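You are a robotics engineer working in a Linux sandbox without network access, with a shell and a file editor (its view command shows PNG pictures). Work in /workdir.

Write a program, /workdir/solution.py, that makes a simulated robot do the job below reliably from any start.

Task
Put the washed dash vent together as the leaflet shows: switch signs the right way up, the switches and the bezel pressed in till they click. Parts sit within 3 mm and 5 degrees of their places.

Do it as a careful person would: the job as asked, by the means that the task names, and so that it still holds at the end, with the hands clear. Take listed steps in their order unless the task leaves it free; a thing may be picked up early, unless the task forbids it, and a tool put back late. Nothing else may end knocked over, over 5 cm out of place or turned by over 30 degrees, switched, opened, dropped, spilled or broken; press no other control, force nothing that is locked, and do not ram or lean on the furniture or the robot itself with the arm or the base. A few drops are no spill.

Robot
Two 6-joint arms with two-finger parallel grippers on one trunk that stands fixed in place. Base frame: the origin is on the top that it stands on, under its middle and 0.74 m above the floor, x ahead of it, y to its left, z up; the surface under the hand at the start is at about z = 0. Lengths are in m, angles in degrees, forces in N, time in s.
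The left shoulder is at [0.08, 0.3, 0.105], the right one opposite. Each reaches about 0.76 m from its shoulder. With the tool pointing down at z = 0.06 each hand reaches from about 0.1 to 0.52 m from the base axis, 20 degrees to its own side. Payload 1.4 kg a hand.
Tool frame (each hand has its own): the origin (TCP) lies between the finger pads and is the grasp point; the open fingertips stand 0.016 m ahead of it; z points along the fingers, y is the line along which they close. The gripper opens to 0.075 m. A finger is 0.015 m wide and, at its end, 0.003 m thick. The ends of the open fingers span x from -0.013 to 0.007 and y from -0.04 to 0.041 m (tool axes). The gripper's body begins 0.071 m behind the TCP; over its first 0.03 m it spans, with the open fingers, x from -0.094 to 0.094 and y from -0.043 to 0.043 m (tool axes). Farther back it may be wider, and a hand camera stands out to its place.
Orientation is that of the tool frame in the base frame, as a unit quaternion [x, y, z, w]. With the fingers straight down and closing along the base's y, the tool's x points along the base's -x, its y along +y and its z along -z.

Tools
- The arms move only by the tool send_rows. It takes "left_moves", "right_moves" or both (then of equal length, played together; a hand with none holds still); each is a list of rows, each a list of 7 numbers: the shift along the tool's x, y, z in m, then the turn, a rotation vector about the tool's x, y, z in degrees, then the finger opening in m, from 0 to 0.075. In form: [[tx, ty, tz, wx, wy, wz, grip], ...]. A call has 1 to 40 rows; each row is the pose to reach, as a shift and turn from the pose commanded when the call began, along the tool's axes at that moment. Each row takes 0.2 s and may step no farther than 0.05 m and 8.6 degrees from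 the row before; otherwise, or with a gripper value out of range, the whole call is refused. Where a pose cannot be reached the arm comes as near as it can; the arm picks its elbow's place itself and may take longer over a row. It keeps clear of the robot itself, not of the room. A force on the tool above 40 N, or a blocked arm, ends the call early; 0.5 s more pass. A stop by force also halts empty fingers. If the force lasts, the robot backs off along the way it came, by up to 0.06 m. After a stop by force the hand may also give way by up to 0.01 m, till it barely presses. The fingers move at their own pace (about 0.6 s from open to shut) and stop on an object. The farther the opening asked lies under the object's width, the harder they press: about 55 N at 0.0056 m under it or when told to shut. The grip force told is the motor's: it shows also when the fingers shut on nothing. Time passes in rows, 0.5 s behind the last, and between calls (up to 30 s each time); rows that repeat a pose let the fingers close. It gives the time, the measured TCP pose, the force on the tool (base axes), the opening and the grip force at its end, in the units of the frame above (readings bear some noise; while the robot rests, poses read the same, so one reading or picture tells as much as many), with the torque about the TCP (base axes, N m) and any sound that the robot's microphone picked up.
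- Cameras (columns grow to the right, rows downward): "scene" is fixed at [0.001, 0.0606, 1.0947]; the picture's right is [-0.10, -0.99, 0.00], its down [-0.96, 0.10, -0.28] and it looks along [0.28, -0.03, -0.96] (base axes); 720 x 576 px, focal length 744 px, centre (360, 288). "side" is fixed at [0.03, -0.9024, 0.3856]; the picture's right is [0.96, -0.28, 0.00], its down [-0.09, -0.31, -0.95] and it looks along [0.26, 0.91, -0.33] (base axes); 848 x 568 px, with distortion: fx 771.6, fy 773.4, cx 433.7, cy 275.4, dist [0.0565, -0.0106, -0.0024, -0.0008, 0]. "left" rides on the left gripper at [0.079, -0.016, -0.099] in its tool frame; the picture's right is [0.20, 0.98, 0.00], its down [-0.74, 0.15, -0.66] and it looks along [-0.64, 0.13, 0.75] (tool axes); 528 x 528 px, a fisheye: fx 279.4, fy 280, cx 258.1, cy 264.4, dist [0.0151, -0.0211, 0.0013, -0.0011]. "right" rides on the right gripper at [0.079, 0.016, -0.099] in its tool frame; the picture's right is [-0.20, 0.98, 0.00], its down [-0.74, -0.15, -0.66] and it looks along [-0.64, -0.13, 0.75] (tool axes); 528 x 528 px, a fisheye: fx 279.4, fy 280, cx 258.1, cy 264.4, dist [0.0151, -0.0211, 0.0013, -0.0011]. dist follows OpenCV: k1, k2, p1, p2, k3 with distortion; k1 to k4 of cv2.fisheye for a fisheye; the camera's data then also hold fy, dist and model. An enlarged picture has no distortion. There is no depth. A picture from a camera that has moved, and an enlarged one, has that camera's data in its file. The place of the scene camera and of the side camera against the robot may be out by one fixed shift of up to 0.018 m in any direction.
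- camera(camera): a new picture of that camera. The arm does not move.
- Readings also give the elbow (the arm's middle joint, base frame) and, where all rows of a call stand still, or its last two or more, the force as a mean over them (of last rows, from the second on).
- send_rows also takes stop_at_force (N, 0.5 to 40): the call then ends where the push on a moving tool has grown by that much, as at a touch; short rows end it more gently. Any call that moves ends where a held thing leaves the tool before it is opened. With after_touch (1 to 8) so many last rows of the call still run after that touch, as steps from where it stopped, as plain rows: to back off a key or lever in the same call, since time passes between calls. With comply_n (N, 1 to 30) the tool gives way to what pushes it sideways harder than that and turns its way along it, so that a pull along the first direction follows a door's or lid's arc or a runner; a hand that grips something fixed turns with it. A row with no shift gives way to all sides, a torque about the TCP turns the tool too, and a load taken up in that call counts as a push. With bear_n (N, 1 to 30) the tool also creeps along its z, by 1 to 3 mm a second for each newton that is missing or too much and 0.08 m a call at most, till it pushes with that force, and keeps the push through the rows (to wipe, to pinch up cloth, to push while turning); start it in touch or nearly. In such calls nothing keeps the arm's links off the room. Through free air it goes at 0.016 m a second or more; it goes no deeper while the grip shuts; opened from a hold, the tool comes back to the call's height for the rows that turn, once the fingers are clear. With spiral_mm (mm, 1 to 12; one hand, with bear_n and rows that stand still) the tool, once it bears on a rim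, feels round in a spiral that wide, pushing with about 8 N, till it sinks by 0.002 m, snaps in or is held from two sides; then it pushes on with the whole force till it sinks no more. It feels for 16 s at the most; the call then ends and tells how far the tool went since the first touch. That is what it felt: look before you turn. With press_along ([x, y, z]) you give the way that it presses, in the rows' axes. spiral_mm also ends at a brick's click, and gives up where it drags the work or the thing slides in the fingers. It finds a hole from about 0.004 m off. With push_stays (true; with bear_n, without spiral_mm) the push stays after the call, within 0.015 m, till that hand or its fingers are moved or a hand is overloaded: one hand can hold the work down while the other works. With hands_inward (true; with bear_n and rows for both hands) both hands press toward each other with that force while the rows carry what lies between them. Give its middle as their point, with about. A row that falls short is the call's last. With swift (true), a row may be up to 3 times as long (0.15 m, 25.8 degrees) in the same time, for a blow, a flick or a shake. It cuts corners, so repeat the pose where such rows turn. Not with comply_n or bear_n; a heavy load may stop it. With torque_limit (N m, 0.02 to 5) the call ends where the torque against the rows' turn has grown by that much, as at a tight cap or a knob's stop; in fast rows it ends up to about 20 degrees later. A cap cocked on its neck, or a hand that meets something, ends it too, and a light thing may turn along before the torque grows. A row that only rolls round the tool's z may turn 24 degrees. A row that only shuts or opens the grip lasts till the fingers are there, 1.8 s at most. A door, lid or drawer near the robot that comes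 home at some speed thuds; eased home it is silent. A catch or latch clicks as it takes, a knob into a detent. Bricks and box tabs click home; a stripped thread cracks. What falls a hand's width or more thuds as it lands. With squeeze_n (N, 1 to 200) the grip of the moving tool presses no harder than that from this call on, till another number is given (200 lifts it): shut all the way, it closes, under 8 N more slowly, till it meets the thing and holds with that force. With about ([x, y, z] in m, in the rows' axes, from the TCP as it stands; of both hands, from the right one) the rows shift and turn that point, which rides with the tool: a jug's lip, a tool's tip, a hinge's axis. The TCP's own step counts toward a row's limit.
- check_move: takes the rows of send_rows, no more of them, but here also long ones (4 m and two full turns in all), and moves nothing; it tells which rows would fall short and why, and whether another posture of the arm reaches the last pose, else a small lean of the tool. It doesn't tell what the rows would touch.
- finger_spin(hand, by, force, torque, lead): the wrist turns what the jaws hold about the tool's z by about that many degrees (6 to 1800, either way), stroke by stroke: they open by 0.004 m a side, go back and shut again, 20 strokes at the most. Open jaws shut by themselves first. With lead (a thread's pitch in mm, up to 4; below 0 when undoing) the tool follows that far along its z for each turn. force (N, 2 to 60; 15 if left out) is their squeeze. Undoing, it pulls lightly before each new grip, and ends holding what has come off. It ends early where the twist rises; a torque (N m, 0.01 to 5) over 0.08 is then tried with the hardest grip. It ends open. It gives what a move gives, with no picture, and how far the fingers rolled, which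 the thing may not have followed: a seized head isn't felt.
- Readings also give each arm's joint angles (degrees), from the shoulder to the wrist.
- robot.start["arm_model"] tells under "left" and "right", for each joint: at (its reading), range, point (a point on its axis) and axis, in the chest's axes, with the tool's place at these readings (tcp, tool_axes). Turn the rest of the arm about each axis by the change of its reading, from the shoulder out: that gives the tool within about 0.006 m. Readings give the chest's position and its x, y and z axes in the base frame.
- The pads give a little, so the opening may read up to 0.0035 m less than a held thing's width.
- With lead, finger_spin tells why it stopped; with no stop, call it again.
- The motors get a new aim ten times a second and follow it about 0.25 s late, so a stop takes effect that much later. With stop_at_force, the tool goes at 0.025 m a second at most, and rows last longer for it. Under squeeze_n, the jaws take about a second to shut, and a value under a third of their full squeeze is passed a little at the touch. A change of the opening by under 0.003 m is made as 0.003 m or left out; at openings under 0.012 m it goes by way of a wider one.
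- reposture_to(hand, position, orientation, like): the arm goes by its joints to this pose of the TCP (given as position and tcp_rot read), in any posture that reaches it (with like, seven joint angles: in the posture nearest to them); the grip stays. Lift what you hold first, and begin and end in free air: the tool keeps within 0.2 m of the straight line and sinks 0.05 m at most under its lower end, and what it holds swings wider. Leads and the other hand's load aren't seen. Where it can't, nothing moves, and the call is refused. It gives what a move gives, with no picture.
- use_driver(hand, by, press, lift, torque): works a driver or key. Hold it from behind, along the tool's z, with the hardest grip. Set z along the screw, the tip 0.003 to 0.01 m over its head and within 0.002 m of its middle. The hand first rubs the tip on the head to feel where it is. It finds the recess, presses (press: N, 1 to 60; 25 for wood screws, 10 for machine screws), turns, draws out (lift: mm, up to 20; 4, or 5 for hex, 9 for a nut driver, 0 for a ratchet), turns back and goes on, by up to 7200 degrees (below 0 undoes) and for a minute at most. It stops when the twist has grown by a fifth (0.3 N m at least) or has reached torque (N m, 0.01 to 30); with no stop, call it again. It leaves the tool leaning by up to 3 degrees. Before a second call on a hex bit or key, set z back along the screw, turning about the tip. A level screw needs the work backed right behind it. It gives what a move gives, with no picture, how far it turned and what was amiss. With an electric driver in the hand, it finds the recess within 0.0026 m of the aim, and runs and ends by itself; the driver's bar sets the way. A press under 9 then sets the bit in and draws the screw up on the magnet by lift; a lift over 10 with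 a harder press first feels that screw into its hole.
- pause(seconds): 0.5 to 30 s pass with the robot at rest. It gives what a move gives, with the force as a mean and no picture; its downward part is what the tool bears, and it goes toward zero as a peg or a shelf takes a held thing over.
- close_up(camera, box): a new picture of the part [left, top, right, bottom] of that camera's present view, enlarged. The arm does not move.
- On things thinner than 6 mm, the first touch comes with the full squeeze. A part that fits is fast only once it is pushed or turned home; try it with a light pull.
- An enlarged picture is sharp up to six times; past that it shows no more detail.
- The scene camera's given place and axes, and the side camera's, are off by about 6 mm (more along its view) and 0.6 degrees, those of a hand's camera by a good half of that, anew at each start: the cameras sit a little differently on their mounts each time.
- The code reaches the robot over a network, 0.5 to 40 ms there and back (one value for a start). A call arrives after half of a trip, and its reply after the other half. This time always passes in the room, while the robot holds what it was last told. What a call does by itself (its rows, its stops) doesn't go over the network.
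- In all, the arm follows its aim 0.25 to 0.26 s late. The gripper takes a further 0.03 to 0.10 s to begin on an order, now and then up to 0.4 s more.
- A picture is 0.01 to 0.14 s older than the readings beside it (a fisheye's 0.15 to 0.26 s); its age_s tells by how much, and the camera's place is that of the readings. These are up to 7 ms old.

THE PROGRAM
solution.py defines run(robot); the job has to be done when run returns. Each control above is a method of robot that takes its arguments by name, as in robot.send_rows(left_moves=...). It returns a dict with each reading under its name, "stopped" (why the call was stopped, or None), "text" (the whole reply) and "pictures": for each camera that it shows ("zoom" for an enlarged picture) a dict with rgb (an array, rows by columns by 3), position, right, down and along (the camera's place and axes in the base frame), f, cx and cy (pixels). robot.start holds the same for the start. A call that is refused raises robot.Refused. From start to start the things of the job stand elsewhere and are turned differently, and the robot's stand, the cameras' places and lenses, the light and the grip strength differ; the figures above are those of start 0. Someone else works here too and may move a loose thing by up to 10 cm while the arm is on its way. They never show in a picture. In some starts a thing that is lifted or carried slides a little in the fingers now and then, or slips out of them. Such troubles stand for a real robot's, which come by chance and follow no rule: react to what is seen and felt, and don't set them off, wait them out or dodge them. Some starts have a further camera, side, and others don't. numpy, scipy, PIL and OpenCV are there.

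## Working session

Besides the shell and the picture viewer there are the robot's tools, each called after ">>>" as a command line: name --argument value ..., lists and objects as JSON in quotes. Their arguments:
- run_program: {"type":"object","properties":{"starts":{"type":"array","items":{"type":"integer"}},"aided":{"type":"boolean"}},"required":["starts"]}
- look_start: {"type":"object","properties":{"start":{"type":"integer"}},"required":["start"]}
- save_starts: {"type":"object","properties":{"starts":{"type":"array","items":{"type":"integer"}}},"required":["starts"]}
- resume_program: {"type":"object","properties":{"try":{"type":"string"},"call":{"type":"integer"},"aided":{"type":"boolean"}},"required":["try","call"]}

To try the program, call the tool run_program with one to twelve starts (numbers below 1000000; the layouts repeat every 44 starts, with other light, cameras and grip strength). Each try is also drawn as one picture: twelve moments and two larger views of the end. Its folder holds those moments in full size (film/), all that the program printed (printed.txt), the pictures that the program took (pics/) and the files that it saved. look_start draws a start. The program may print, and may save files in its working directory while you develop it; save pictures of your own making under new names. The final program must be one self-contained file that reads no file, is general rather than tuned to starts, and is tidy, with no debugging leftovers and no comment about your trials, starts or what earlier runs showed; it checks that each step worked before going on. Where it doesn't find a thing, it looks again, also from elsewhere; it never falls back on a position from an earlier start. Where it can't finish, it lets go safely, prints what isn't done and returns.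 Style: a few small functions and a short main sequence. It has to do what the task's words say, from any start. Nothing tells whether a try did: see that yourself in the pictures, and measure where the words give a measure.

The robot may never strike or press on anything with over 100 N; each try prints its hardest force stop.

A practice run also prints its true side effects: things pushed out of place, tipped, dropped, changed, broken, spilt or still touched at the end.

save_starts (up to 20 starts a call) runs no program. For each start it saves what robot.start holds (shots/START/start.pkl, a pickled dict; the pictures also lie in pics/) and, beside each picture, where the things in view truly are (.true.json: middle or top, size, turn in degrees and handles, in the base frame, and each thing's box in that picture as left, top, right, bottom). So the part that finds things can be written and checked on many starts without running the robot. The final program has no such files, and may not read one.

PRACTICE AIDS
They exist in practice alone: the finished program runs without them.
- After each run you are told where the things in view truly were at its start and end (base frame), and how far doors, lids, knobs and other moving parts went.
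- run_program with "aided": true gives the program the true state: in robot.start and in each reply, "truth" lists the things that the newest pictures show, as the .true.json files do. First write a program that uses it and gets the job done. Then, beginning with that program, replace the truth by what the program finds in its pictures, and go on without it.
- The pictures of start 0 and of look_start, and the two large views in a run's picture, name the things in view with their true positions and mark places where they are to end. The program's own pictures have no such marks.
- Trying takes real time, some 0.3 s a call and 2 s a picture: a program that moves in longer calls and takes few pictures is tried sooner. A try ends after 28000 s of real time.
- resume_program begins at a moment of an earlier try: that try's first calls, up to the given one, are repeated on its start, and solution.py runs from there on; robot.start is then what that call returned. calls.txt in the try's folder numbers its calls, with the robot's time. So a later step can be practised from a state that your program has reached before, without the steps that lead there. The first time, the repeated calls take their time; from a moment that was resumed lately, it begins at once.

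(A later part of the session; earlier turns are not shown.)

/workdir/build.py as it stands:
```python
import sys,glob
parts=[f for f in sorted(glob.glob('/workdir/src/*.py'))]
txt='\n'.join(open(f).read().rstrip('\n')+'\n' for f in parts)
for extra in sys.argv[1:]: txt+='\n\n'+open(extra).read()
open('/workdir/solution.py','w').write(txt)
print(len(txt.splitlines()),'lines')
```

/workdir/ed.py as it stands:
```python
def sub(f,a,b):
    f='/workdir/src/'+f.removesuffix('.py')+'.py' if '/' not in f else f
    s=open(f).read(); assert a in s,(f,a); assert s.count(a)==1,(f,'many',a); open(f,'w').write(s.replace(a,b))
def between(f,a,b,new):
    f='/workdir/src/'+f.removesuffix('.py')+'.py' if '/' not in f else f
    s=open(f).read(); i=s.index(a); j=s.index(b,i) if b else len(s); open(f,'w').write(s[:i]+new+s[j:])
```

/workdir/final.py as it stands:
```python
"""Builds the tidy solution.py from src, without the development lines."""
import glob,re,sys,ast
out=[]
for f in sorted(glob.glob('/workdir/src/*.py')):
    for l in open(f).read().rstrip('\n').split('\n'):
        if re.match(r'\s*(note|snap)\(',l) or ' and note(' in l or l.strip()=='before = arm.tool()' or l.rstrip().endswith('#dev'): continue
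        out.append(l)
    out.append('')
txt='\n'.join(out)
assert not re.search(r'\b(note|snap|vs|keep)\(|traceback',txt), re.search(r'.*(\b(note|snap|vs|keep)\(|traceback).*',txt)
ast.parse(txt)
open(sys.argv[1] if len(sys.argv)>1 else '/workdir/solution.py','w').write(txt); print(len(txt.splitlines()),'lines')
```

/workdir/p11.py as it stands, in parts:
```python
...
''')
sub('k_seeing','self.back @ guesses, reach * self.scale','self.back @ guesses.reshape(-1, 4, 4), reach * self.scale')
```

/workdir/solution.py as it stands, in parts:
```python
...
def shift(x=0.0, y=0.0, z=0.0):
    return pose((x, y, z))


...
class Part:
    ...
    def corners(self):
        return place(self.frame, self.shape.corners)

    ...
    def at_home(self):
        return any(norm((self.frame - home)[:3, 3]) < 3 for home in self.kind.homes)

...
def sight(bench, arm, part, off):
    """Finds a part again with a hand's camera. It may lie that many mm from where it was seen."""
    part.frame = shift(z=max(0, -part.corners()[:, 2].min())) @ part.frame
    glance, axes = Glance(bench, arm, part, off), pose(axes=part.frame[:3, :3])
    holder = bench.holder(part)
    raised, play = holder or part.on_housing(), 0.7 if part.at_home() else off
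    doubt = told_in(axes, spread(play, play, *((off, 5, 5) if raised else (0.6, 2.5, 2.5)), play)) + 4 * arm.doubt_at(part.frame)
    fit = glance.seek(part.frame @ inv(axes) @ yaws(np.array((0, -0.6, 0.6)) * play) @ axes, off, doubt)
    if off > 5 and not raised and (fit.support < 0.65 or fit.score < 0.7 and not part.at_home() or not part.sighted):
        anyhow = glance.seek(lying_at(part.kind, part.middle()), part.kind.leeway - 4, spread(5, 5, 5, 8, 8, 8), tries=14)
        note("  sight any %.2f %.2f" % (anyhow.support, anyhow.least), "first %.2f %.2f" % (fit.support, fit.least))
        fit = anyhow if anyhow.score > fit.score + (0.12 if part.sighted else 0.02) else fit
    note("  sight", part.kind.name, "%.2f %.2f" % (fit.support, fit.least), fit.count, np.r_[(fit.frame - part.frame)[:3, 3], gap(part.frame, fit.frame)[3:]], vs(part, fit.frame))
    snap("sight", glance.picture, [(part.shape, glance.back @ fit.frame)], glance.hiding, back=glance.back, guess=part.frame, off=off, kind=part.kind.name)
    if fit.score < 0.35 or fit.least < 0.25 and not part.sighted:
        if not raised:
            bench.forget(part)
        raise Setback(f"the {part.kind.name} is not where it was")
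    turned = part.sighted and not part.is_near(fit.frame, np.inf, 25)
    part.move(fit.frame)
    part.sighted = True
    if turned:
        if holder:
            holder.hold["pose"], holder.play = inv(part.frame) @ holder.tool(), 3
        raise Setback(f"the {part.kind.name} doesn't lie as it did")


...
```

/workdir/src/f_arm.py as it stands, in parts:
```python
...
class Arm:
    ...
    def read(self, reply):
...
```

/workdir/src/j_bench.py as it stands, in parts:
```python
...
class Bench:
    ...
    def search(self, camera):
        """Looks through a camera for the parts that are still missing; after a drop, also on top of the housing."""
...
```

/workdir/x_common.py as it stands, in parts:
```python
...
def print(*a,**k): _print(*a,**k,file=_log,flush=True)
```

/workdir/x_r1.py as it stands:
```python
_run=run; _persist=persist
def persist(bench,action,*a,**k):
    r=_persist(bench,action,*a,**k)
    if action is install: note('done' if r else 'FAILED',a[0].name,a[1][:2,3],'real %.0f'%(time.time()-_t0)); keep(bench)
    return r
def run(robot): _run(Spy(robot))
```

```bash
cd /workdir && grep -v "reach\|\[s0\|examine" runs/056_start118/log.txt | cut -c1-170 | head -28
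```

```text
 415.8   locate left 0.82 0.79 500 [ 0.8  0.2  0.2 -0.1  0.2  0.1]
 415.8   sight any 0.61 0.53 first 0.55 0.53
 415.8   sight slider vane 0.61 0.53 311 [-2.6 -0.1  4.7  0.3 -0.3 -2.3] TRUE [-63. 184.   7.] err [-1.3  1.   4.1] tilt 69/77 yaw 12
 415.8   awkward 23.7
 415.8   pushes 120 [8.9 inf inf inf inf inf inf inf inf inf]
 415.8   pushes 120 [8.9 inf inf inf inf inf inf inf inf inf]
 415.8 pick slider vane left [-62.4 176.2  13. ] width 0.0 tool z [ -0.   0. -10.] (0, 0)
 423.2   locate left 0.93 0.90 500 [ 0.7  0.2  0.3 -0.1  0.1  0. ]
 423.2   sight any 0.65 0.61 first 0.35 0.32
 423.2   sight slider vane 0.65 0.61 284 [ 0.9 -0.5 -4.2 -3.4 -0.6  4.3] TRUE [-63. 184.   7.] err [-0.3  0.4 -0.7] tilt 69/74 yaw 12
 425.8   sight slider vane 0.63 0.57 220 [ 0.6  0.  -0.5 -5.8  1.6 -1.1] TRUE [-63. 184.   7.] err [ 0.1  0.1 -2. ] tilt 69/68 yaw 12
 428.5 push [-60.   0.   0.]
 441.3   locate left 0.80 0.78 500 [-0.8 -0.2 -0.7  0.1 -0.3 -0.2]
 441.3   sight any 0.60 0.58 first 0.55 0.32
 441.3   sight slider vane 0.60 0.58 306 [ 9.6  1.7 -4.1 14.1  2.7  0.5] TRUE [-104.  185.    4.] err [-0.9  1.2  2.1] tilt 83/82 yaw 16
 449.4 plan slider vane cost 8.1 first 3.0
 449.4 pick slider vane left [-102.4  177.4    7.3] width 25.0 tool z [-3.5 -1.  -9.3] (0, 0)
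 464.3   locate left 0.83 0.80 432 [-1.2 -0.4  0.5  0.1 -0.3 -0.1]
 464.3   sight any 0.61 0.56 first 0.56 0.54
 464.3   sight slider vane 0.56 0.54 319 [ 1.8 -1.3 -0.4 -1.4  0.7 -0.7] TRUE [-104.  185.    4.] err [ 0.8 -0.1  1.6] tilt 83/81 yaw 16
 467.2   sight slider vane 0.57 0.57 319 [-0.  -0.  -0.4  0.1 -0.3 -0.2] TRUE [-104.  185.    4.] err [ 0.8 -0.1  1.3] tilt 83/81 yaw 16
 470.7   closed 23.8 of 25.0
 473.4   hold wider 0.78 0.74 268 first 0.69 0.64
 473.4   hold 0.69 0.64 268 [ 1.4 -0.3  1.1  1.9 -1.6 -1.2] op 23.8 TRUE [-104.  186.   55.] err [-0.1 -0.3 -1.3] tilt 83/89 yaw 18
 473.4 plan slider vane cost 5.1 first 0.0
 473.4 hand over slider vane from left
 479.8   locate left 0.92 0.90 500 [-0.2  0.1 -0.2 -0.  -0.  -0. ]
 479.8   hold 0.73 0.69 267 [ 0.1 -0.1  0.   0.1 -0.1  0.3] op 23.6 TRUE [ 21. -18. 185.] err [0.2 0.2 0.3] tilt 44/48 yaw 20
```

```bash
cd /workdir && cat > t66.py <<'EOF'
import glob,re,collections
import numpy as np
D=collections.defaultdict(list); S=collections.Counter()
for f in sorted(glob.glob('runs/04[389]_start*/log.txt')+glob.glob('runs/052_start*/log.txt')):
    L=open(f).read().split('\n'); last=None
    if f.split('/')[1] in ('052_start118','049_start74','049_start70','049_start67','048_start61'): continue
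    for i,l in enumerate(L):
        m=re.search(r'  sight (\D+) (0\.\d+) (0\.\d+).*TRUE \[(.*?)\] err \[(.*?)\]',l)
        if m and 'any' not in m[1]: last=(m[1],float(m[2]),np.array(m[4].split(),float),np.array(m[5].split(),float))
        if ' closed ' in l and last and last[2][2]<30:
            miss='missed' in ''.join(L[i+1:i+3])
            D[last[0]].append(last[3])
            if miss: print(f.split('/')[1],l,last)
        m=re.search(r"SETBACK \w+\(.(.*?).\) \[",l)
        if m: S[re.sub(r'left|right','X',m[1])[:60]]+=1
for k,v in D.items():
    v=np.array(v); print(k,len(v),'z',np.percentile(v[:,2],[0,5,50,95,100]).round(1),'xy',np.percentile(np.linalg.norm(v[:,:2],axis=1),[50,90,97,100]).round(1))
for k,v in S.most_common(): print(v,k)
EOF
python3 t66.py
```

```text
048_start63  596.5   closed 0.0 of 25.0 ('slider vane', 0.57, array([-202.,  104.,    4.]), array([-1.1, -0. , -0.7]))
048_start88  240.4   closed 0.0 of 4.0 ('short vane', 0.6, array([  66., -275.,   16.]), array([-0.1, -7. , 11.4]))
049_start76   89.5   closed 6.9 of 4.0 ('short vane', 0.73, array([  34., -275.,   16.]), array([-1.4, -0.2, -1. ]))
052_start114  262.1   closed 0.0 of 4.0 ('short vane', 0.62, array([  66., -275.,   16.]), array([ 0.1,  5.6, 13.3]))
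052_start91  953.1   closed 17.8 of 9.0 ('thumbwheel', 0.83, array([-133., -292.,   15.]), array([-0.4,  0.2,  0.8]))
short vane 159 z [-2.7 -1.6 -0.6  0.3 13.3] xy [0.7 1.3 2.6 7. ]
slider vane 84 z [-2.4 -1.6  0.4  4.5  6.6] xy [1.2 3.1 4.4 7. ]
long vane 156 z [-2.1 -1.7 -0.7  0.4  3.1] xy [0.6 1.6 3.4 4.3]
thumbwheel 81 z [-1.2 -0.1  0.9  1.8  2.1] xy [1.  1.7 2.4 2.9]
hazard switch 61 z [-1.4 -0.5  0.3  1.2  1.4] xy [0.6 1.4 2.  2.8]
demister switch 59 z [-0.9 -0.7  0.5  1.3  1.5] xy [0.7 1.2 2.  2.2]
lock switch 56 z [-1.4 -0.4  0.4  1.1  1.3] xy [0.8 1.4 1.7 2. ]
bezel 39 z [-1.5 -1.1 -0.4  0.1  0.9] xy [0.7 1.1 1.3 1.6]
7 the X arm fell short (None)
6 the X camera doesn't make out the housing and the racks
5 the thumbwheel is not where it was
4 the X hand doesn't get to the thumbwheel
4 the hazard switch is not where it was
4 the slider vane is not where it was
4 the X hand missed the slider vane
3 the X arm can't reach there
3 the X hand missed the short vane
3 the X hand has no room at the slider vane
2 the X hand missed the thumbwheel
2 the X hand has no room at the thumbwheel
2 the long vane is not where it was
2 the X hand doesn't get to the demister switch
1 the hazard switch doesn't lie as it did
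1 the X arm fell short (stopped in row 22 (X hand): the arm wa
1 the X arm fell short (stopped in row 28 (X hand): the arm wa
1 the bezel is not where it was
1 the hazard switch doesn't get to its place
1 the slider vane doesn't lie as it did
1 the X hand doesn't get to the slider vane
1 the X hand has no room at the short vane
1 the X arm was stopped (stopped in row 3 (X hand): the held t
1 the thumbwheel doesn't lie as it did
1 the short vane is not where it was
1 the thumbwheel doesn't go in
1 the lock switch is not where it was
1 the slider vane doesn't go in
```

```bash
cd /workdir && python3 - <<'EOF'
from ed import *
sub('k_seeing','''    part.frame = shift(z=max(0, -part.corners()[:, 2].min())) @ part.frame
''','''    if (lowest := part.corners()[:, 2].min()) < (0 if part.at_home() else 7):
        part.frame = shift(z=-lowest) @ part.frame
''')
EOF
python3 final.py && python3 -m pyflakes solution.py 2>&1 | head; cp solution.py bak/final_057.py; cp -r src bak/src_057; awk 'length>140' solution.py | wc -l
```

```text
1969 lines
python3.13: No module named pyflakes
3
```

>>> run_program --starts '[34,35,36,37,38,39,40,41,42,43,96,97]'

```text
start 34: the program ran to its end; ended at 1235 s after 6608 calls; force stops 0; side effects: none; picture: runs/057_start34/film.png
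truly, at the start (base frame, m): short vane middle [0.24, -0.345, 0.016], turned -90.0 degrees; short vane middle [0.272, -0.345, 0.016], turned -90.0 degrees; short vane middle [0.304, -0.345, 0.016], turned -90.0 degrees; short vane middle [0.336, -0.345, 0.016], turned -90.0 degrees; long vane middle [0.25, 0.205, 0.017], turned -90.0 degrees; long vane middle [0.282, 0.205, 0.017], turned -90.0 degrees; long vane middle [0.346, 0.205, 0.017], turned -90.0 degrees; long vane middle [0.41, 0.205, 0.017], turned -90.0 degrees; slider vane middle [0.371, 0.332, 0.004], turned -44.0 degrees; slider vane middle [0.12, 0.003, 0.004], turned -168.0 degrees; vent thumbwheel middle [0.154, -0.092, 0.015], turned 122.0 degrees; vent thumbwheel middle [0.117, -0.14, 0.015], turned -165.0 degrees; hazard switch middle [0.435, -0.345, 0.016], turned -90.0 degrees; demister switch middle [0.551, -0.379, 0.014], turned -151.0 degrees; lock switch middle [0.53, -0.267, 0.014], turned -115.0 degrees; vent bezel middle [0.439, -0.053, 0.009], turned 80.0 degrees
truly, at the end (base frame, m): short vane middle [0.27, 0.016, 0.031], turned 0.0 degrees; short vane middle [0.27, -0.022, 0.031], turned -180.0 degrees; short vane middle [0.27, -0.156, 0.031], turned 180.0 degrees; short vane middle [0.27, -0.118, 0.031], turned 180.0 degrees; long vane middle [0.247, -0.004, 0.06], turned -90.0 degrees; long vane middle [0.293, -0.136, 0.06], turned -90.0 degrees; long vane middle [0.247, -0.137, 0.06], turned -90.0 degrees; long vane middle [0.293, -0.003, 0.06], turned -90.0 degrees; slider vane middle [0.27, -0.003, 0.063], turned 90.0 degrees; slider vane middle [0.27, -0.136, 0.063], turned 90.0 degrees; vent thumbwheel middle [0.27, 0.061, 0.062], turned 90.0 degrees; vent thumbwheel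 middle [0.27, -0.2, 0.062], turned 90.0 degrees; hazard switch middle [0.297, -0.07, 0.066], turned -90.0 degrees; demister switch middle [0.27, -0.07, 0.066], turned -90.0 degrees; lock switch middle [0.243, -0.07, 0.066], turned -90.0 degrees; vent bezel middle [0.27, -0.07, 0.066], turned 90.0 degrees
setback: the demister switch is not where it was
setback: the right arm was stopped (stopped in row 3 (right hand): the held thing left the tool; the commanded pose is now the measured one)
the vent is put together

start 35: the program ran to its end; ended at 1218 s after 5866 calls; force stops 0; side effects: none; picture: runs/057_start35/film.png
truly, at the start (base frame, m): short vane middle [0.24, -0.245, 0.016], turned -90.0 degrees; short vane middle [0.272, -0.245, 0.016], turned -90.0 degrees; short vane middle [0.304, -0.245, 0.016], turned -90.0 degrees; short vane middle [0.336, -0.245, 0.016], turned -90.0 degrees; long vane middle [0.25, 0.305, 0.017], turned -90.0 degrees; long vane middle [0.282, 0.305, 0.017], turned -90.0 degrees; long vane middle [0.346, 0.305, 0.017], turned -90.0 degrees; long vane middle [0.41, 0.305, 0.017], turned -90.0 degrees; slider vane middle [0.489, 0.262, 0.004], turned -38.0 degrees; slider vane middle [0.305, 0.391, 0.004], turned 15.0 degrees; vent thumbwheel middle [0.352, -0.035, 0.015], turned 34.0 degrees; vent thumbwheel middle [0.515, -0.172, 0.015], turned -39.0 degrees; hazard switch middle [0.442, -0.335, 0.014], turned -175.0 degrees; demister switch middle [0.391, -0.397, 0.014], turned 115.0 degrees; lock switch middle [0.435, -0.193, 0.016], turned -90.0 degrees; vent bezel middle [0.42, 0.03, 0.009], turned -90.0 degrees
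truly, at the end (base frame, m): short vane middle [0.27, 0.078, 0.031], turned 180.0 degrees; short vane middle [0.27, 0.116, 0.031], turned -180.0 degrees; short vane middle [0.269, -0.018, 0.031], turned 180.0 degrees; short vane middle [0.269, -0.056, 0.031], turned 0.0 degrees; long vane middle [0.247, 0.096, 0.06], turned -90.0 degrees; long vane middle [0.293, -0.037, 0.06], turned 90.0 degrees; long vane middle [0.247, -0.037, 0.06], turned -90.0 degrees; long vane middle [0.293, 0.096, 0.06], turned 90.0 degrees; slider vane middle [0.27, 0.097, 0.063], turned 90.0 degrees; slider vane middle [0.27, -0.037, 0.063], turned 90.0 degrees; vent thumbwheel middle [0.27, 0.161, 0.062], turned 90.0 degrees; vent thumbwheel middle [0.27, -0.101, 0.062], turned -91.0 degrees; hazard switch middle [0.297, 0.03, 0.066], turned -90.0 degrees; demister switch middle [0.27, 0.03, 0.066], turned -90.0 degrees; lock switch middle [0.243, 0.03, 0.066], turned -90.0 degrees; vent bezel middle [0.27, 0.03, 0.066], turned -90.0 degrees
the vent is put together

start 36: the program ran to its end; ended at 1356 s after 5191 calls; force stops 0; side effects: none; picture: runs/057_start36/film.png
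truly, at the start (base frame, m): short vane middle [0.24, -0.395, 0.016], turned -90.0 degrees; short vane middle [0.272, -0.395, 0.016], turned -90.0 degrees; short vane middle [0.304, -0.395, 0.016], turned -90.0 degrees; short vane middle [0.336, -0.395, 0.016], turned -90.0 degrees; long vane middle [0.25, 0.155, 0.017], turned -90.0 degrees; long vane middle [0.282, 0.155, 0.017], turned -90.0 degrees; long vane middle [0.346, 0.155, 0.017], turned -90.0 degrees; long vane middle [0.41, 0.155, 0.017], turned -90.0 degrees; slider vane middle [0.179, 0.185, 0.004], turned 130.0 degrees; slider vane middle [0.506, -0.041, 0.004], turned 92.0 degrees; vent thumbwheel middle [0.517, -0.201, 0.015], turned 173.0 degrees; vent thumbwheel middle [0.627, -0.447, 0.015], turned -77.0 degrees; hazard switch middle [0.522, -0.4, 0.014], turned 76.0 degrees; demister switch middle [0.379, -0.521, 0.014], turned -152.0 degrees; lock switch middle [0.497, -0.281, 0.014], turned 84.0 degrees; vent bezel middle [0.413, -0.073, 0.009], turned -88.0 degrees
truly, at the end (base frame, m): short vane middle [0.27, -0.168, 0.031], turned 0.0 degrees; short vane middle [0.269, -0.206, 0.031], turned 0.0 degrees; short vane middle [0.27, -0.034, 0.031], turned 0.0 degrees; short vane middle [0.27, -0.072, 0.031], turned 0.0 degrees; long vane middle [0.247, -0.187, 0.06], turned -90.0 degrees; long vane middle [0.293, -0.052, 0.06], turned -90.0 degrees; long vane middle [0.293, -0.186, 0.06], turned -90.0 degrees; long vane middle [0.247, -0.052, 0.06], turned -90.0 degrees; slider vane middle [0.27, -0.186, 0.063], turned 90.0 degrees; slider vane middle [0.27, -0.053, 0.063], turned 90.0 degrees; vent thumbwheel middle [0.27, 0.011, 0.062], turned -90.0 degrees; vent thumbwheel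 middle [0.27, -0.251, 0.062], turned -90.0 degrees; hazard switch middle [0.297, -0.12, 0.066], turned -90.0 degrees; demister switch middle [0.27, -0.12, 0.066], turned -90.0 degrees; lock switch middle [0.243, -0.12, 0.066], turned -90.0 degrees; vent bezel middle [0.27, -0.12, 0.066], turned -90.0 degrees
setback: the long vane doesn't go in
setback: the thumbwheel is not where it was
setback: the hazard switch is not where it was
the vent is put together

start 37: the program ran to its end; ended at 1438 s after 5227 calls; force stops 0; side effects: none; picture: runs/057_start37/film.png
truly, at the start (base frame, m): short vane middle [0.24, -0.445, 0.016], turned -90.0 degrees; short vane middle [0.272, -0.445, 0.016], turned -90.0 degrees; short vane middle [0.304, -0.445, 0.016], turned -90.0 degrees; short vane middle [0.336, -0.445, 0.016], turned -90.0 degrees; long vane middle [0.25, 0.105, 0.017], turned -90.0 degrees; long vane middle [0.282, 0.105, 0.017], turned -90.0 degrees; long vane middle [0.346, 0.105, 0.017], turned -90.0 degrees; long vane middle [0.41, 0.105, 0.017], turned -90.0 degrees; slider vane middle [0.1, 0.106, 0.004], turned -142.0 degrees; slider vane middle [0.376, 0.191, 0.004], turned -163.0 degrees; vent thumbwheel middle [0.518, -0.224, 0.015], turned -155.0 degrees; vent thumbwheel middle [0.146, -0.125, 0.015], turned 112.0 degrees; hazard switch middle [0.553, -0.452, 0.014], turned -56.0 degrees; demister switch middle [0.61, -0.462, 0.014], turned 105.0 degrees; lock switch middle [0.521, -0.298, 0.014], turned -1.0 degrees; vent bezel middle [0.419, -0.162, 0.009], turned -88.0 degrees
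truly, at the end (base frame, m): short vane middle [0.269, -0.084, 0.031], turned 0.0 degrees; short vane middle [0.27, -0.256, 0.031], turned 0.0 degrees; short vane middle [0.269, -0.122, 0.031], turned 0.0 degrees; short vane middle [0.27, -0.218, 0.031], turned 0.0 degrees; long vane middle [0.293, -0.103, 0.06], turned -90.0 degrees; long vane middle [0.247, -0.104, 0.06], turned -90.0 degrees; long vane middle [0.247, -0.237, 0.06], turned -90.0 degrees; long vane middle [0.293, -0.237, 0.06], turned -90.0 degrees; slider vane middle [0.27, -0.236, 0.063], turned 90.0 degrees; slider vane middle [0.27, -0.103, 0.063], turned 90.0 degrees; vent thumbwheel middle [0.27, -0.301, 0.062], turned 90.0 degrees; vent thumbwheel middle [0.27, -0.039, 0.062], turned 90.0 degrees; hazard switch middle [0.297, -0.17, 0.066], turned -90.0 degrees; demister switch middle [0.27, -0.17, 0.066], turned -90.0 degrees; lock switch middle [0.243, -0.17, 0.066], turned -90.0 degrees; vent bezel middle [0.27, -0.17, 0.066], turned -90.0 degrees
setback: the long vane doesn't go in
setback: the right hand missed the long vane
setback: the demister switch is not where it was
the vent is put together

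start 38: the program ran to its end; ended at 1393 s after 6543 calls; force stops 0; side effects: none; picture: runs/057_start38/film.png
truly, at the start (base frame, m): short vane middle [0.24, -0.245, 0.016], turned -90.0 degrees; short vane middle [0.272, -0.245, 0.016], turned -90.0 degrees; short vane middle [0.304, -0.245, 0.016], turned -90.0 degrees; short vane middle [0.336, -0.245, 0.016], turned -90.0 degrees; long vane middle [0.25, 0.305, 0.017], turned -90.0 degrees; long vane middle [0.282, 0.305, 0.017], turned -90.0 degrees; long vane middle [0.346, 0.305, 0.017], turned -90.0 degrees; long vane middle [0.41, 0.305, 0.017], turned -90.0 degrees; slider vane middle [0.498, 0.27, 0.004], turned -65.0 degrees; slider vane middle [0.091, 0.166, 0.004], turned 24.0 degrees; vent thumbwheel middle [0.259, -0.402, 0.015], turned -120.0 degrees; vent thumbwheel middle [0.506, -0.132, 0.015], turned 170.0 degrees; hazard switch middle [0.435, -0.245, 0.016], turned -90.0 degrees; demister switch middle [0.532, -0.366, 0.014], turned 52.0 degrees; lock switch middle [0.435, -0.193, 0.016], turned -90.0 degrees; vent bezel middle [0.414, 0.018, 0.009], turned 93.0 degrees
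truly, at the end (base frame, m): short vane middle [0.27, -0.056, 0.031], turned -180.0 degrees; short vane middle [0.27, 0.078, 0.031], turned -180.0 degrees; short vane middle [0.269, 0.116, 0.031], turned -180.0 degrees; short vane middle [0.271, -0.018, 0.031], turned 180.0 degrees; long vane middle [0.247, 0.097, 0.06], turned -90.0 degrees; long vane middle [0.247, -0.036, 0.06], turned -90.0 degrees; long vane middle [0.293, -0.038, 0.06], turned 90.0 degrees; long vane middle [0.293, 0.097, 0.06], turned 90.0 degrees; slider vane middle [0.27, 0.097, 0.063], turned 90.0 degrees; slider vane middle [0.27, -0.037, 0.063], turned 90.0 degrees; vent thumbwheel middle [0.27, 0.162, 0.062], turned -89.0 degrees; vent thumbwheel middle [0.27, -0.101, 0.062], turned 90.0 degrees; hazard switch middle [0.297, 0.03, 0.066], turned -90.0 degrees; demister switch middle [0.27, 0.03, 0.066], turned -90.0 degrees; lock switch middle [0.243, 0.03, 0.066], turned -90.0 degrees; vent bezel middle [0.27, 0.03, 0.066], turned 90.0 degrees
setback: the thumbwheel is not where it was
setback: the left hand doesn't get to the bezel
the vent is put together

start 39: the program ran to its end; ended at 1487 s after 6631 calls; force stops 0; side effects: none; picture: runs/057_start39/film.png
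truly, at the start (base frame, m): short vane middle [0.24, -0.245, 0.016], turned -90.0 degrees; short vane middle [0.272, -0.245, 0.016], turned -90.0 degrees; short vane middle [0.304, -0.245, 0.016], turned -90.0 degrees; short vane middle [0.336, -0.245, 0.016], turned -90.0 degrees; long vane middle [0.25, 0.305, 0.017], turned -90.0 degrees; long vane middle [0.282, 0.305, 0.017], turned -90.0 degrees; long vane middle [0.346, 0.305, 0.017], turned -90.0 degrees; long vane middle [0.41, 0.305, 0.017], turned -90.0 degrees; slider vane middle [0.493, 0.381, 0.004], turned -115.0 degrees; slider vane middle [0.377, 0.007, 0.004], turned 75.0 degrees; vent thumbwheel middle [0.1, -0.075, 0.015], turned 90.0 degrees; vent thumbwheel middle [0.39, -0.379, 0.015], turned 173.0 degrees; hazard switch middle [0.501, -0.243, 0.014], turned -34.0 degrees; demister switch middle [0.564, -0.33, 0.014], turned 34.0 degrees; lock switch middle [0.487, -0.175, 0.014], turned -38.0 degrees; vent bezel middle [0.48, 0.012, 0.009], turned 89.0 degrees
truly, at the end (base frame, m): short vane middle [0.27, -0.056, 0.031], turned 180.0 degrees; short vane middle [0.27, 0.116, 0.031], turned 180.0 degrees; short vane middle [0.27, 0.078, 0.031], turned 180.0 degrees; short vane middle [0.27, -0.018, 0.031], turned 0.0 degrees; long vane middle [0.293, 0.096, 0.06], turned 90.0 degrees; long vane middle [0.293, -0.036, 0.06], turned -90.0 degrees; long vane middle [0.247, -0.038, 0.06], turned 90.0 degrees; long vane middle [0.247, 0.097, 0.06], turned -90.0 degrees; slider vane middle [0.27, -0.036, 0.063], turned 90.0 degrees; slider vane middle [0.27, 0.097, 0.063], turned -90.0 degrees; vent thumbwheel middle [0.27, -0.101, 0.062], turned 90.0 degrees; vent thumbwheel middle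 [0.27, 0.162, 0.062], turned 90.0 degrees; hazard switch middle [0.297, 0.03, 0.066], turned -90.0 degrees; demister switch middle [0.27, 0.03, 0.066], turned -90.0 degrees; lock switch middle [0.243, 0.03, 0.066], turned -90.0 degrees; vent bezel middle [0.27, 0.03, 0.066], turned 90.0 degrees
setback: the left arm fell short (stopped in row 9 (left hand): the held thing left the tool; the commanded pose is now the measured one)
setback: the left hand has no room at the slider vane
the vent is put together

start 40: the program ran to its end; ended at 1157 s after 4557 calls; force stops 0; side effects: none; picture: runs/057_start40/film.png
truly, at the start (base frame, m): short vane middle [0.24, -0.245, 0.016], turned -90.0 degrees; short vane middle [0.272, -0.245, 0.016], turned -90.0 degrees; short vane middle [0.304, -0.245, 0.016], turned -90.0 degrees; short vane middle [0.336, -0.245, 0.016], turned -90.0 degrees; long vane middle [0.25, 0.305, 0.017], turned -90.0 degrees; long vane middle [0.282, 0.305, 0.017], turned -90.0 degrees; long vane middle [0.346, 0.305, 0.017], turned -90.0 degrees; long vane middle [0.41, 0.305, 0.017], turned -90.0 degrees; slider vane middle [0.207, 0.223, 0.006], turned 163.0 degrees; slider vane middle [0.49, 0.261, 0.004], turned 172.0 degrees; vent thumbwheel middle [0.142, -0.153, 0.015], turned -70.0 degrees; vent thumbwheel middle [0.252, -0.15, 0.015], turned -60.0 degrees; hazard switch middle [0.489, -0.105, 0.014], turned -96.0 degrees; demister switch middle [0.573, -0.215, 0.014], turned -157.0 degrees; lock switch middle [0.522, -0.041, 0.014], turned -56.0 degrees; vent bezel middle [0.39, 0.065, 0.009], turned 85.0 degrees
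truly, at the end (base frame, m): short vane middle [0.27, 0.078, 0.031], turned -180.0 degrees; short vane middle [0.269, -0.056, 0.031], turned -180.0 degrees; short vane middle [0.271, 0.116, 0.031], turned 180.0 degrees; short vane middle [0.27, -0.018, 0.031], turned 180.0 degrees; long vane middle [0.25, 0.305, 0.017], turned -90.0 degrees; long vane middle [0.282, 0.305, 0.017], turned -90.0 degrees; long vane middle [0.346, 0.305, 0.017], turned -90.0 degrees; long vane middle [0.41, 0.305, 0.017], turned -90.0 degrees; slider vane middle [0.207, 0.223, 0.006], turned 163.0 degrees; slider vane middle [0.27, 0.097, 0.063], turned 90.0 degrees; vent thumbwheel middle [0.142, -0.153, 0.015], turned -70.0 degrees; vent thumbwheel middle [0.252, -0.15, 0.015], turned -60.0 degrees; hazard switch middle [0.489, -0.105, 0.014], turned -96.0 degrees; demister switch middle [0.573, -0.215, 0.014], turned -157.0 degrees; lock switch middle [0.522, -0.041, 0.014], turned -56.0 degrees; vent bezel middle [0.39, 0.065, 0.009], turned 85.0 degrees
setback: the slider vane is not where it was
setback: no grip gets the slider vane to its place
setback: no grip gets the slider vane to its place
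setback: no grip gets the slider vane to its place
setback: no grip gets the slider vane to its place
setback: no grip gets the slider vane to its place
setback: no grip gets the slider vane to its place
setback: no grip gets the slider vane to its place
setback: no grip gets the slider vane to its place
setback: no grip gets the slider vane to its place
setback: no grip gets the slider vane to its place
setback: no grip gets the slider vane to its place
setback: no grip gets the slider vane to its place
setback: no grip gets the slider vane to its place
setback: the slider vane doesn't lie as it did
setback: no grip gets the slider vane to its place
setback: no grip gets the slider vane to its place
not done: bezel, slider vane, hazard switch, demister switch, lock switch, long vane, thumbwheel

start 41: the program ran to its end; ended at 1063 s after 5557 calls; force stops 0; side effects: none; picture: runs/057_start41/film.png
truly, at the start (base frame, m): short vane middle [0.19, -0.445, 0.016], turned -90.0 degrees; short vane middle [0.222, -0.445, 0.016], turned -90.0 degrees; short vane middle [0.254, -0.445, 0.016], turned -90.0 degrees; short vane middle [0.286, -0.445, 0.016], turned -90.0 degrees; long vane middle [0.2, 0.105, 0.017], turned -90.0 degrees; long vane middle [0.232, 0.105, 0.017], turned -90.0 degrees; long vane middle [0.296, 0.105, 0.017], turned -90.0 degrees; long vane middle [0.36, 0.105, 0.017], turned -90.0 degrees; slider vane middle [0.298, 0.191, 0.004], turned -22.0 degrees; slider vane middle [0.413, 0.06, 0.004], turned 84.0 degrees; vent thumbwheel middle [0.129, -0.387, 0.015], turned -12.0 degrees; vent thumbwheel middle [0.547, -0.466, 0.015], turned -166.0 degrees; hazard switch middle [0.51, -0.368, 0.014], turned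 -51.0 degrees; demister switch middle [0.497, -0.424, 0.014], turned -118.0 degrees; lock switch middle [0.323, -0.343, 0.014], turned 42.0 degrees; vent bezel middle [0.395, -0.157, 0.009], turned 87.0 degrees
truly, at the end (base frame, m): short vane middle [0.22, -0.084, 0.031], turned 0.0 degrees; short vane middle [0.22, -0.122, 0.031], turned 0.0 degrees; short vane middle [0.22, -0.218, 0.031], turned 0.0 degrees; short vane middle [0.22, -0.256, 0.031], turned 0.0 degrees; long vane middle [0.243, -0.237, 0.06], turned -90.0 degrees; long vane middle [0.197, -0.237, 0.06], turned -90.0 degrees; long vane middle [0.197, -0.103, 0.06], turned -90.0 degrees; long vane middle [0.243, -0.104, 0.06], turned -90.0 degrees; slider vane middle [0.22, -0.103, 0.063], turned 90.0 degrees; slider vane middle [0.22, -0.237, 0.063], turned 90.0 degrees; vent thumbwheel middle [0.22, -0.039, 0.062], turned 90.0 degrees; vent thumbwheel middle [0.22, -0.301, 0.062], turned -90.0 degrees; hazard switch middle [0.247, -0.17, 0.066], turned -90.0 degrees; demister switch middle [0.22, -0.17, 0.066], turned -90.0 degrees; lock switch middle [0.193, -0.17, 0.066], turned -90.0 degrees; vent bezel middle [0.22, -0.17, 0.066], turned 90.0 degrees
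the vent is put together

start 42: the program ran to its end; ended at 1414 s after 5514 calls; force stops 1, the hardest at 40 N; side effects: none; picture: runs/057_start42/film.png
truly, at the start (base frame, m): short vane middle [0.24, -0.145, 0.016], turned -90.0 degrees; short vane middle [0.272, -0.145, 0.016], turned -90.0 degrees; short vane middle [0.304, -0.145, 0.016], turned -90.0 degrees; short vane middle [0.336, -0.145, 0.016], turned -90.0 degrees; long vane middle [0.25, 0.405, 0.017], turned -90.0 degrees; long vane middle [0.282, 0.405, 0.017], turned -90.0 degrees; long vane middle [0.346, 0.405, 0.017], turned -90.0 degrees; long vane middle [0.41, 0.405, 0.017], turned -90.0 degrees; slider vane middle [0.491, 0.402, 0.004], turned 89.0 degrees; slider vane middle [0.217, 0.325, 0.004], turned 6.0 degrees; vent thumbwheel middle [0.531, -0.11, 0.015], turned 133.0 degrees; vent thumbwheel middle [0.474, -0.271, 0.015], turned 137.0 degrees; hazard switch middle [0.542, -0.206, 0.014], turned -27.0 degrees; demister switch middle [0.584, -0.262, 0.014], turned 166.0 degrees; lock switch middle [0.435, -0.093, 0.016], turned -90.0 degrees; vent bezel middle [0.442, 0.117, 0.009], turned 74.0 degrees
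truly, at the end (base frame, m): short vane middle [0.27, 0.216, 0.031], turned 0.0 degrees; short vane middle [0.27, 0.082, 0.031], turned 0.0 degrees; short vane middle [0.27, 0.044, 0.031], turned -180.0 degrees; short vane middle [0.27, 0.178, 0.031], turned 0.0 degrees; long vane middle [0.293, 0.062, 0.06], turned 90.0 degrees; long vane middle [0.247, 0.063, 0.06], turned 90.0 degrees; long vane middle [0.293, 0.197, 0.06], turned 90.0 degrees; long vane middle [0.247, 0.197, 0.06], turned 90.0 degrees; slider vane middle [0.27, 0.197, 0.063], turned -90.0 degrees; slider vane middle [0.27, 0.064, 0.063], turned 90.0 degrees; vent thumbwheel middle [0.27, 0.0, 0.062], turned 90.0 degrees; vent thumbwheel middle [0.27, 0.262, 0.062], turned -90.0 degrees; hazard switch middle [0.297, 0.13, 0.066], turned -90.0 degrees; demister switch middle [0.27, 0.13, 0.066], turned -90.0 degrees; lock switch middle [0.243, 0.13, 0.066], turned -90.0 degrees; vent bezel middle [0.27, 0.13, 0.066], turned 90.0 degrees
setback: the slider vane is not where it was
setback: the left hand has no room at the slider vane
setback: the left hand missed the slider vane
setback: the left hand missed the slider vane
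setback: the left hand missed the slider vane
the vent is put together

start 43: the program ran to its end; ended at 1293 s after 7573 calls; force stops 1, the hardest at 40 N; side effects: none; picture: runs/057_start43/film.png
truly, at the start (base frame, m): short vane middle [0.19, -0.095, 0.016], turned -90.0 degrees; short vane middle [0.222, -0.095, 0.016], turned -90.0 degrees; short vane middle [0.254, -0.095, 0.016], turned -90.0 degrees; short vane middle [0.286, -0.095, 0.016], turned -90.0 degrees; long vane middle [0.2, 0.455, 0.017], turned -90.0 degrees; long vane middle [0.232, 0.455, 0.017], turned -90.0 degrees; long vane middle [0.296, 0.455, 0.017], turned -90.0 degrees; long vane middle [0.36, 0.455, 0.017], turned -90.0 degrees; slider vane middle [0.454, 0.438, 0.004], turned 87.0 degrees; slider vane middle [0.328, 0.455, 0.02], turned -90.0 degrees; vent thumbwheel middle [-0.006, 0.115, 0.015], turned -83.0 degrees; vent thumbwheel middle [0.046, 0.104, 0.015], turned 176.0 degrees; hazard switch middle [0.344, -0.221, 0.014], turned 10.0 degrees; demister switch middle [0.35, -0.281, 0.014], turned -150.0 degrees; lock switch middle [0.385, -0.043, 0.016], turned -90.0 degrees; vent bezel middle [0.376, 0.18, 0.009], turned -89.0 degrees
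truly, at the end (base frame, m): short vane middle [0.22, 0.094, 0.031], turned 0.0 degrees; short vane middle [0.22, 0.266, 0.031], turned 0.0 degrees; short vane middle [0.219, 0.228, 0.031], turned 0.0 degrees; short vane middle [0.219, 0.132, 0.031], turned 0.0 degrees; long vane middle [0.197, 0.113, 0.06], turned 90.0 degrees; long vane middle [0.197, 0.248, 0.06], turned 90.0 degrees; long vane middle [0.243, 0.114, 0.06], turned 90.0 degrees; long vane middle [0.243, 0.246, 0.06], turned 90.0 degrees; slider vane middle [0.22, 0.113, 0.063], turned 90.0 degrees; slider vane middle [0.22, 0.247, 0.063], turned 90.0 degrees; vent thumbwheel middle [0.22, 0.311, 0.062], turned -90.0 degrees; vent thumbwheel middle [0.22, 0.049, 0.062], turned -90.0 degrees; hazard switch middle [0.247, 0.18, 0.066], turned -90.0 degrees; demister switch middle [0.22, 0.18, 0.066], turned -90.0 degrees; lock switch middle [0.193, 0.18, 0.066], turned -90.0 degrees; vent bezel middle [0.22, 0.18, 0.066], turned -90.0 degrees
setback: the thumbwheel is not where it was
setback: the right hand missed the thumbwheel
setback: the thumbwheel is not where it was
setback: the hazard switch doesn't lie in the fingers as it should
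the vent is put together

start 96: the program ran to its end; ended at 1241 s after 6575 calls; force stops 0; side effects: none; picture: runs/057_start96/film.png
truly, at the start (base frame, m): short vane middle [0.24, -0.245, 0.016], turned -90.0 degrees; short vane middle [0.272, -0.245, 0.016], turned -90.0 degrees; short vane middle [0.304, -0.245, 0.016], turned -90.0 degrees; short vane middle [0.336, -0.245, 0.016], turned -90.0 degrees; long vane middle [0.25, 0.305, 0.017], turned -90.0 degrees; long vane middle [0.282, 0.305, 0.017], turned -90.0 degrees; long vane middle [0.346, 0.305, 0.017], turned -90.0 degrees; long vane middle [0.41, 0.305, 0.017], turned -90.0 degrees; slider vane middle [0.449, 0.405, 0.004], turned 121.0 degrees; slider vane middle [0.147, 0.183, 0.004], turned -150.0 degrees; vent thumbwheel middle [0.478, -0.279, 0.015], turned -68.0 degrees; vent thumbwheel middle [0.215, -0.154, 0.011], turned -87.0 degrees; hazard switch middle [0.495, -0.157, 0.014], turned -62.0 degrees; demister switch middle [0.569, -0.291, 0.014], turned 89.0 degrees; lock switch middle [0.369, -0.152, 0.014], turned 82.0 degrees; vent bezel middle [0.408, 0.08, 0.009], turned -88.0 degrees
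truly, at the end (base frame, m): short vane middle [0.27, 0.116, 0.031], turned 180.0 degrees; short vane middle [0.271, 0.078, 0.031], turned -180.0 degrees; short vane middle [0.27, -0.056, 0.031], turned 180.0 degrees; short vane middle [0.27, -0.018, 0.031], turned -180.0 degrees; long vane middle [0.293, 0.097, 0.06], turned -90.0 degrees; long vane middle [0.293, -0.037, 0.06], turned -90.0 degrees; long vane middle [0.247, -0.037, 0.06], turned -90.0 degrees; long vane middle [0.247, 0.097, 0.06], turned -90.0 degrees; slider vane middle [0.27, -0.038, 0.063], turned 90.0 degrees; slider vane middle [0.27, 0.097, 0.063], turned -90.0 degrees; vent thumbwheel middle [0.27, -0.101, 0.062], turned -90.0 degrees; vent thumbwheel middle [0.27, 0.16, 0.062], turned -90.0 degrees; hazard switch middle [0.297, 0.03, 0.066], turned -90.0 degrees; demister switch middle [0.27, 0.03, 0.066], turned -90.0 degrees; lock switch middle [0.243, 0.03, 0.066], turned -90.0 degrees; vent bezel middle [0.27, 0.03, 0.066], turned -90.0 degrees
the vent is put together

start 97: the program ran to its end; ended at 1451 s after 7281 calls; force stops 0; side effects: none; picture: runs/057_start97/film.png
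truly, at the start (base frame, m): short vane middle [0.24, -0.245, 0.016], turned -90.0 degrees; short vane middle [0.272, -0.245, 0.016], turned -90.0 degrees; short vane middle [0.304, -0.245, 0.016], turned -90.0 degrees; short vane middle [0.336, -0.245, 0.016], turned -90.0 degrees; long vane middle [0.25, 0.305, 0.017], turned -90.0 degrees; long vane middle [0.282, 0.305, 0.017], turned -90.0 degrees; long vane middle [0.346, 0.305, 0.017], turned -90.0 degrees; long vane middle [0.41, 0.305, 0.017], turned -90.0 degrees; slider vane middle [0.369, 0.196, 0.004], turned -30.0 degrees; slider vane middle [0.378, 0.305, 0.02], turned -90.0 degrees; vent thumbwheel middle [0.078, -0.052, 0.015], turned -19.0 degrees; vent thumbwheel middle [0.143, 0.102, 0.015], turned -7.0 degrees; hazard switch middle [0.435, -0.245, 0.016], turned -90.0 degrees; demister switch middle [0.477, -0.271, 0.014], turned -148.0 degrees; lock switch middle [0.535, -0.233, 0.014], turned 115.0 degrees; vent bezel middle [0.446, -0.012, 0.009], turned -94.0 degrees
truly, at the end (base frame, m): short vane middle [0.27, 0.078, 0.031], turned -180.0 degrees; short vane middle [0.269, 0.116, 0.031], turned 180.0 degrees; short vane middle [0.271, -0.018, 0.031], turned 180.0 degrees; short vane middle [0.27, -0.056, 0.031], turned -180.0 degrees; long vane middle [0.293, 0.097, 0.06], turned -90.0 degrees; long vane middle [0.247, 0.096, 0.06], turned 90.0 degrees; long vane middle [0.247, -0.037, 0.06], turned 90.0 degrees; long vane middle [0.293, -0.037, 0.06], turned -90.0 degrees; slider vane middle [0.27, -0.037, 0.063], turned 90.0 degrees; slider vane middle [0.27, 0.097, 0.063], turned -90.0 degrees; vent thumbwheel middle [0.27, -0.101, 0.062], turned -90.0 degrees; vent thumbwheel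 middle [0.27, 0.161, 0.062], turned 90.0 degrees; hazard switch middle [0.297, 0.03, 0.066], turned -90.0 degrees; demister switch middle [0.27, 0.03, 0.066], turned -90.0 degrees; lock switch middle [0.243, 0.03, 0.066], turned -90.0 degrees; vent bezel middle [0.27, 0.03, 0.066], turned -90.0 degrees
the vent is put together
```

```bash
cd /workdir && cmp solution.py bak/final_057.py && echo same && ls runs | tail -14 && for s in 42 43; do grep -n -i "force\|over 40" runs/057_start$s/calls.txt | grep -i "stop" | grep -v "stop_at_force" | head -3 | cut -c1-300; done; head -3 runs/057_start40/calls.txt | cut -c1-200; grep -n "scene" runs/057_start40/calls.txt | grep camera\( | head -12 | cut -c1-120
```

```text
same
055_start118
056_start118
057_start34
057_start35
057_start36
057_start37
057_start38
057_start39
057_start40
057_start41
057_start42
057_start43
057_start96
057_start97
1 5.5 s send_rows
2 7.7 s send_rows
3 7.7 s close_up
```

View /workdir/runs/057_start40/film.png

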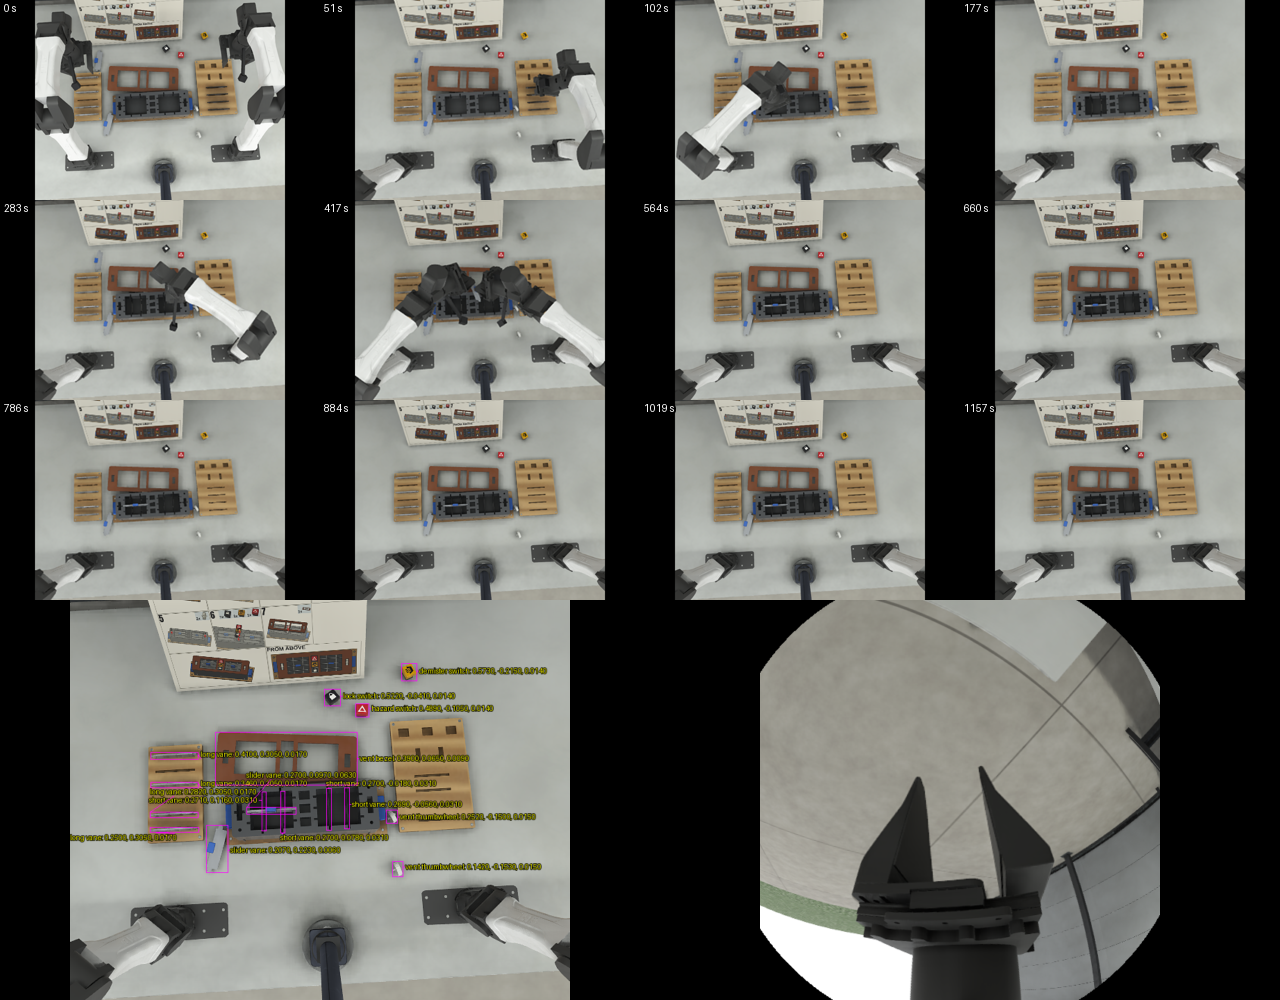

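```bash
cd /workdir && python3 build.py x_dev.py x_r1.py
```

```text
2095 lines
```

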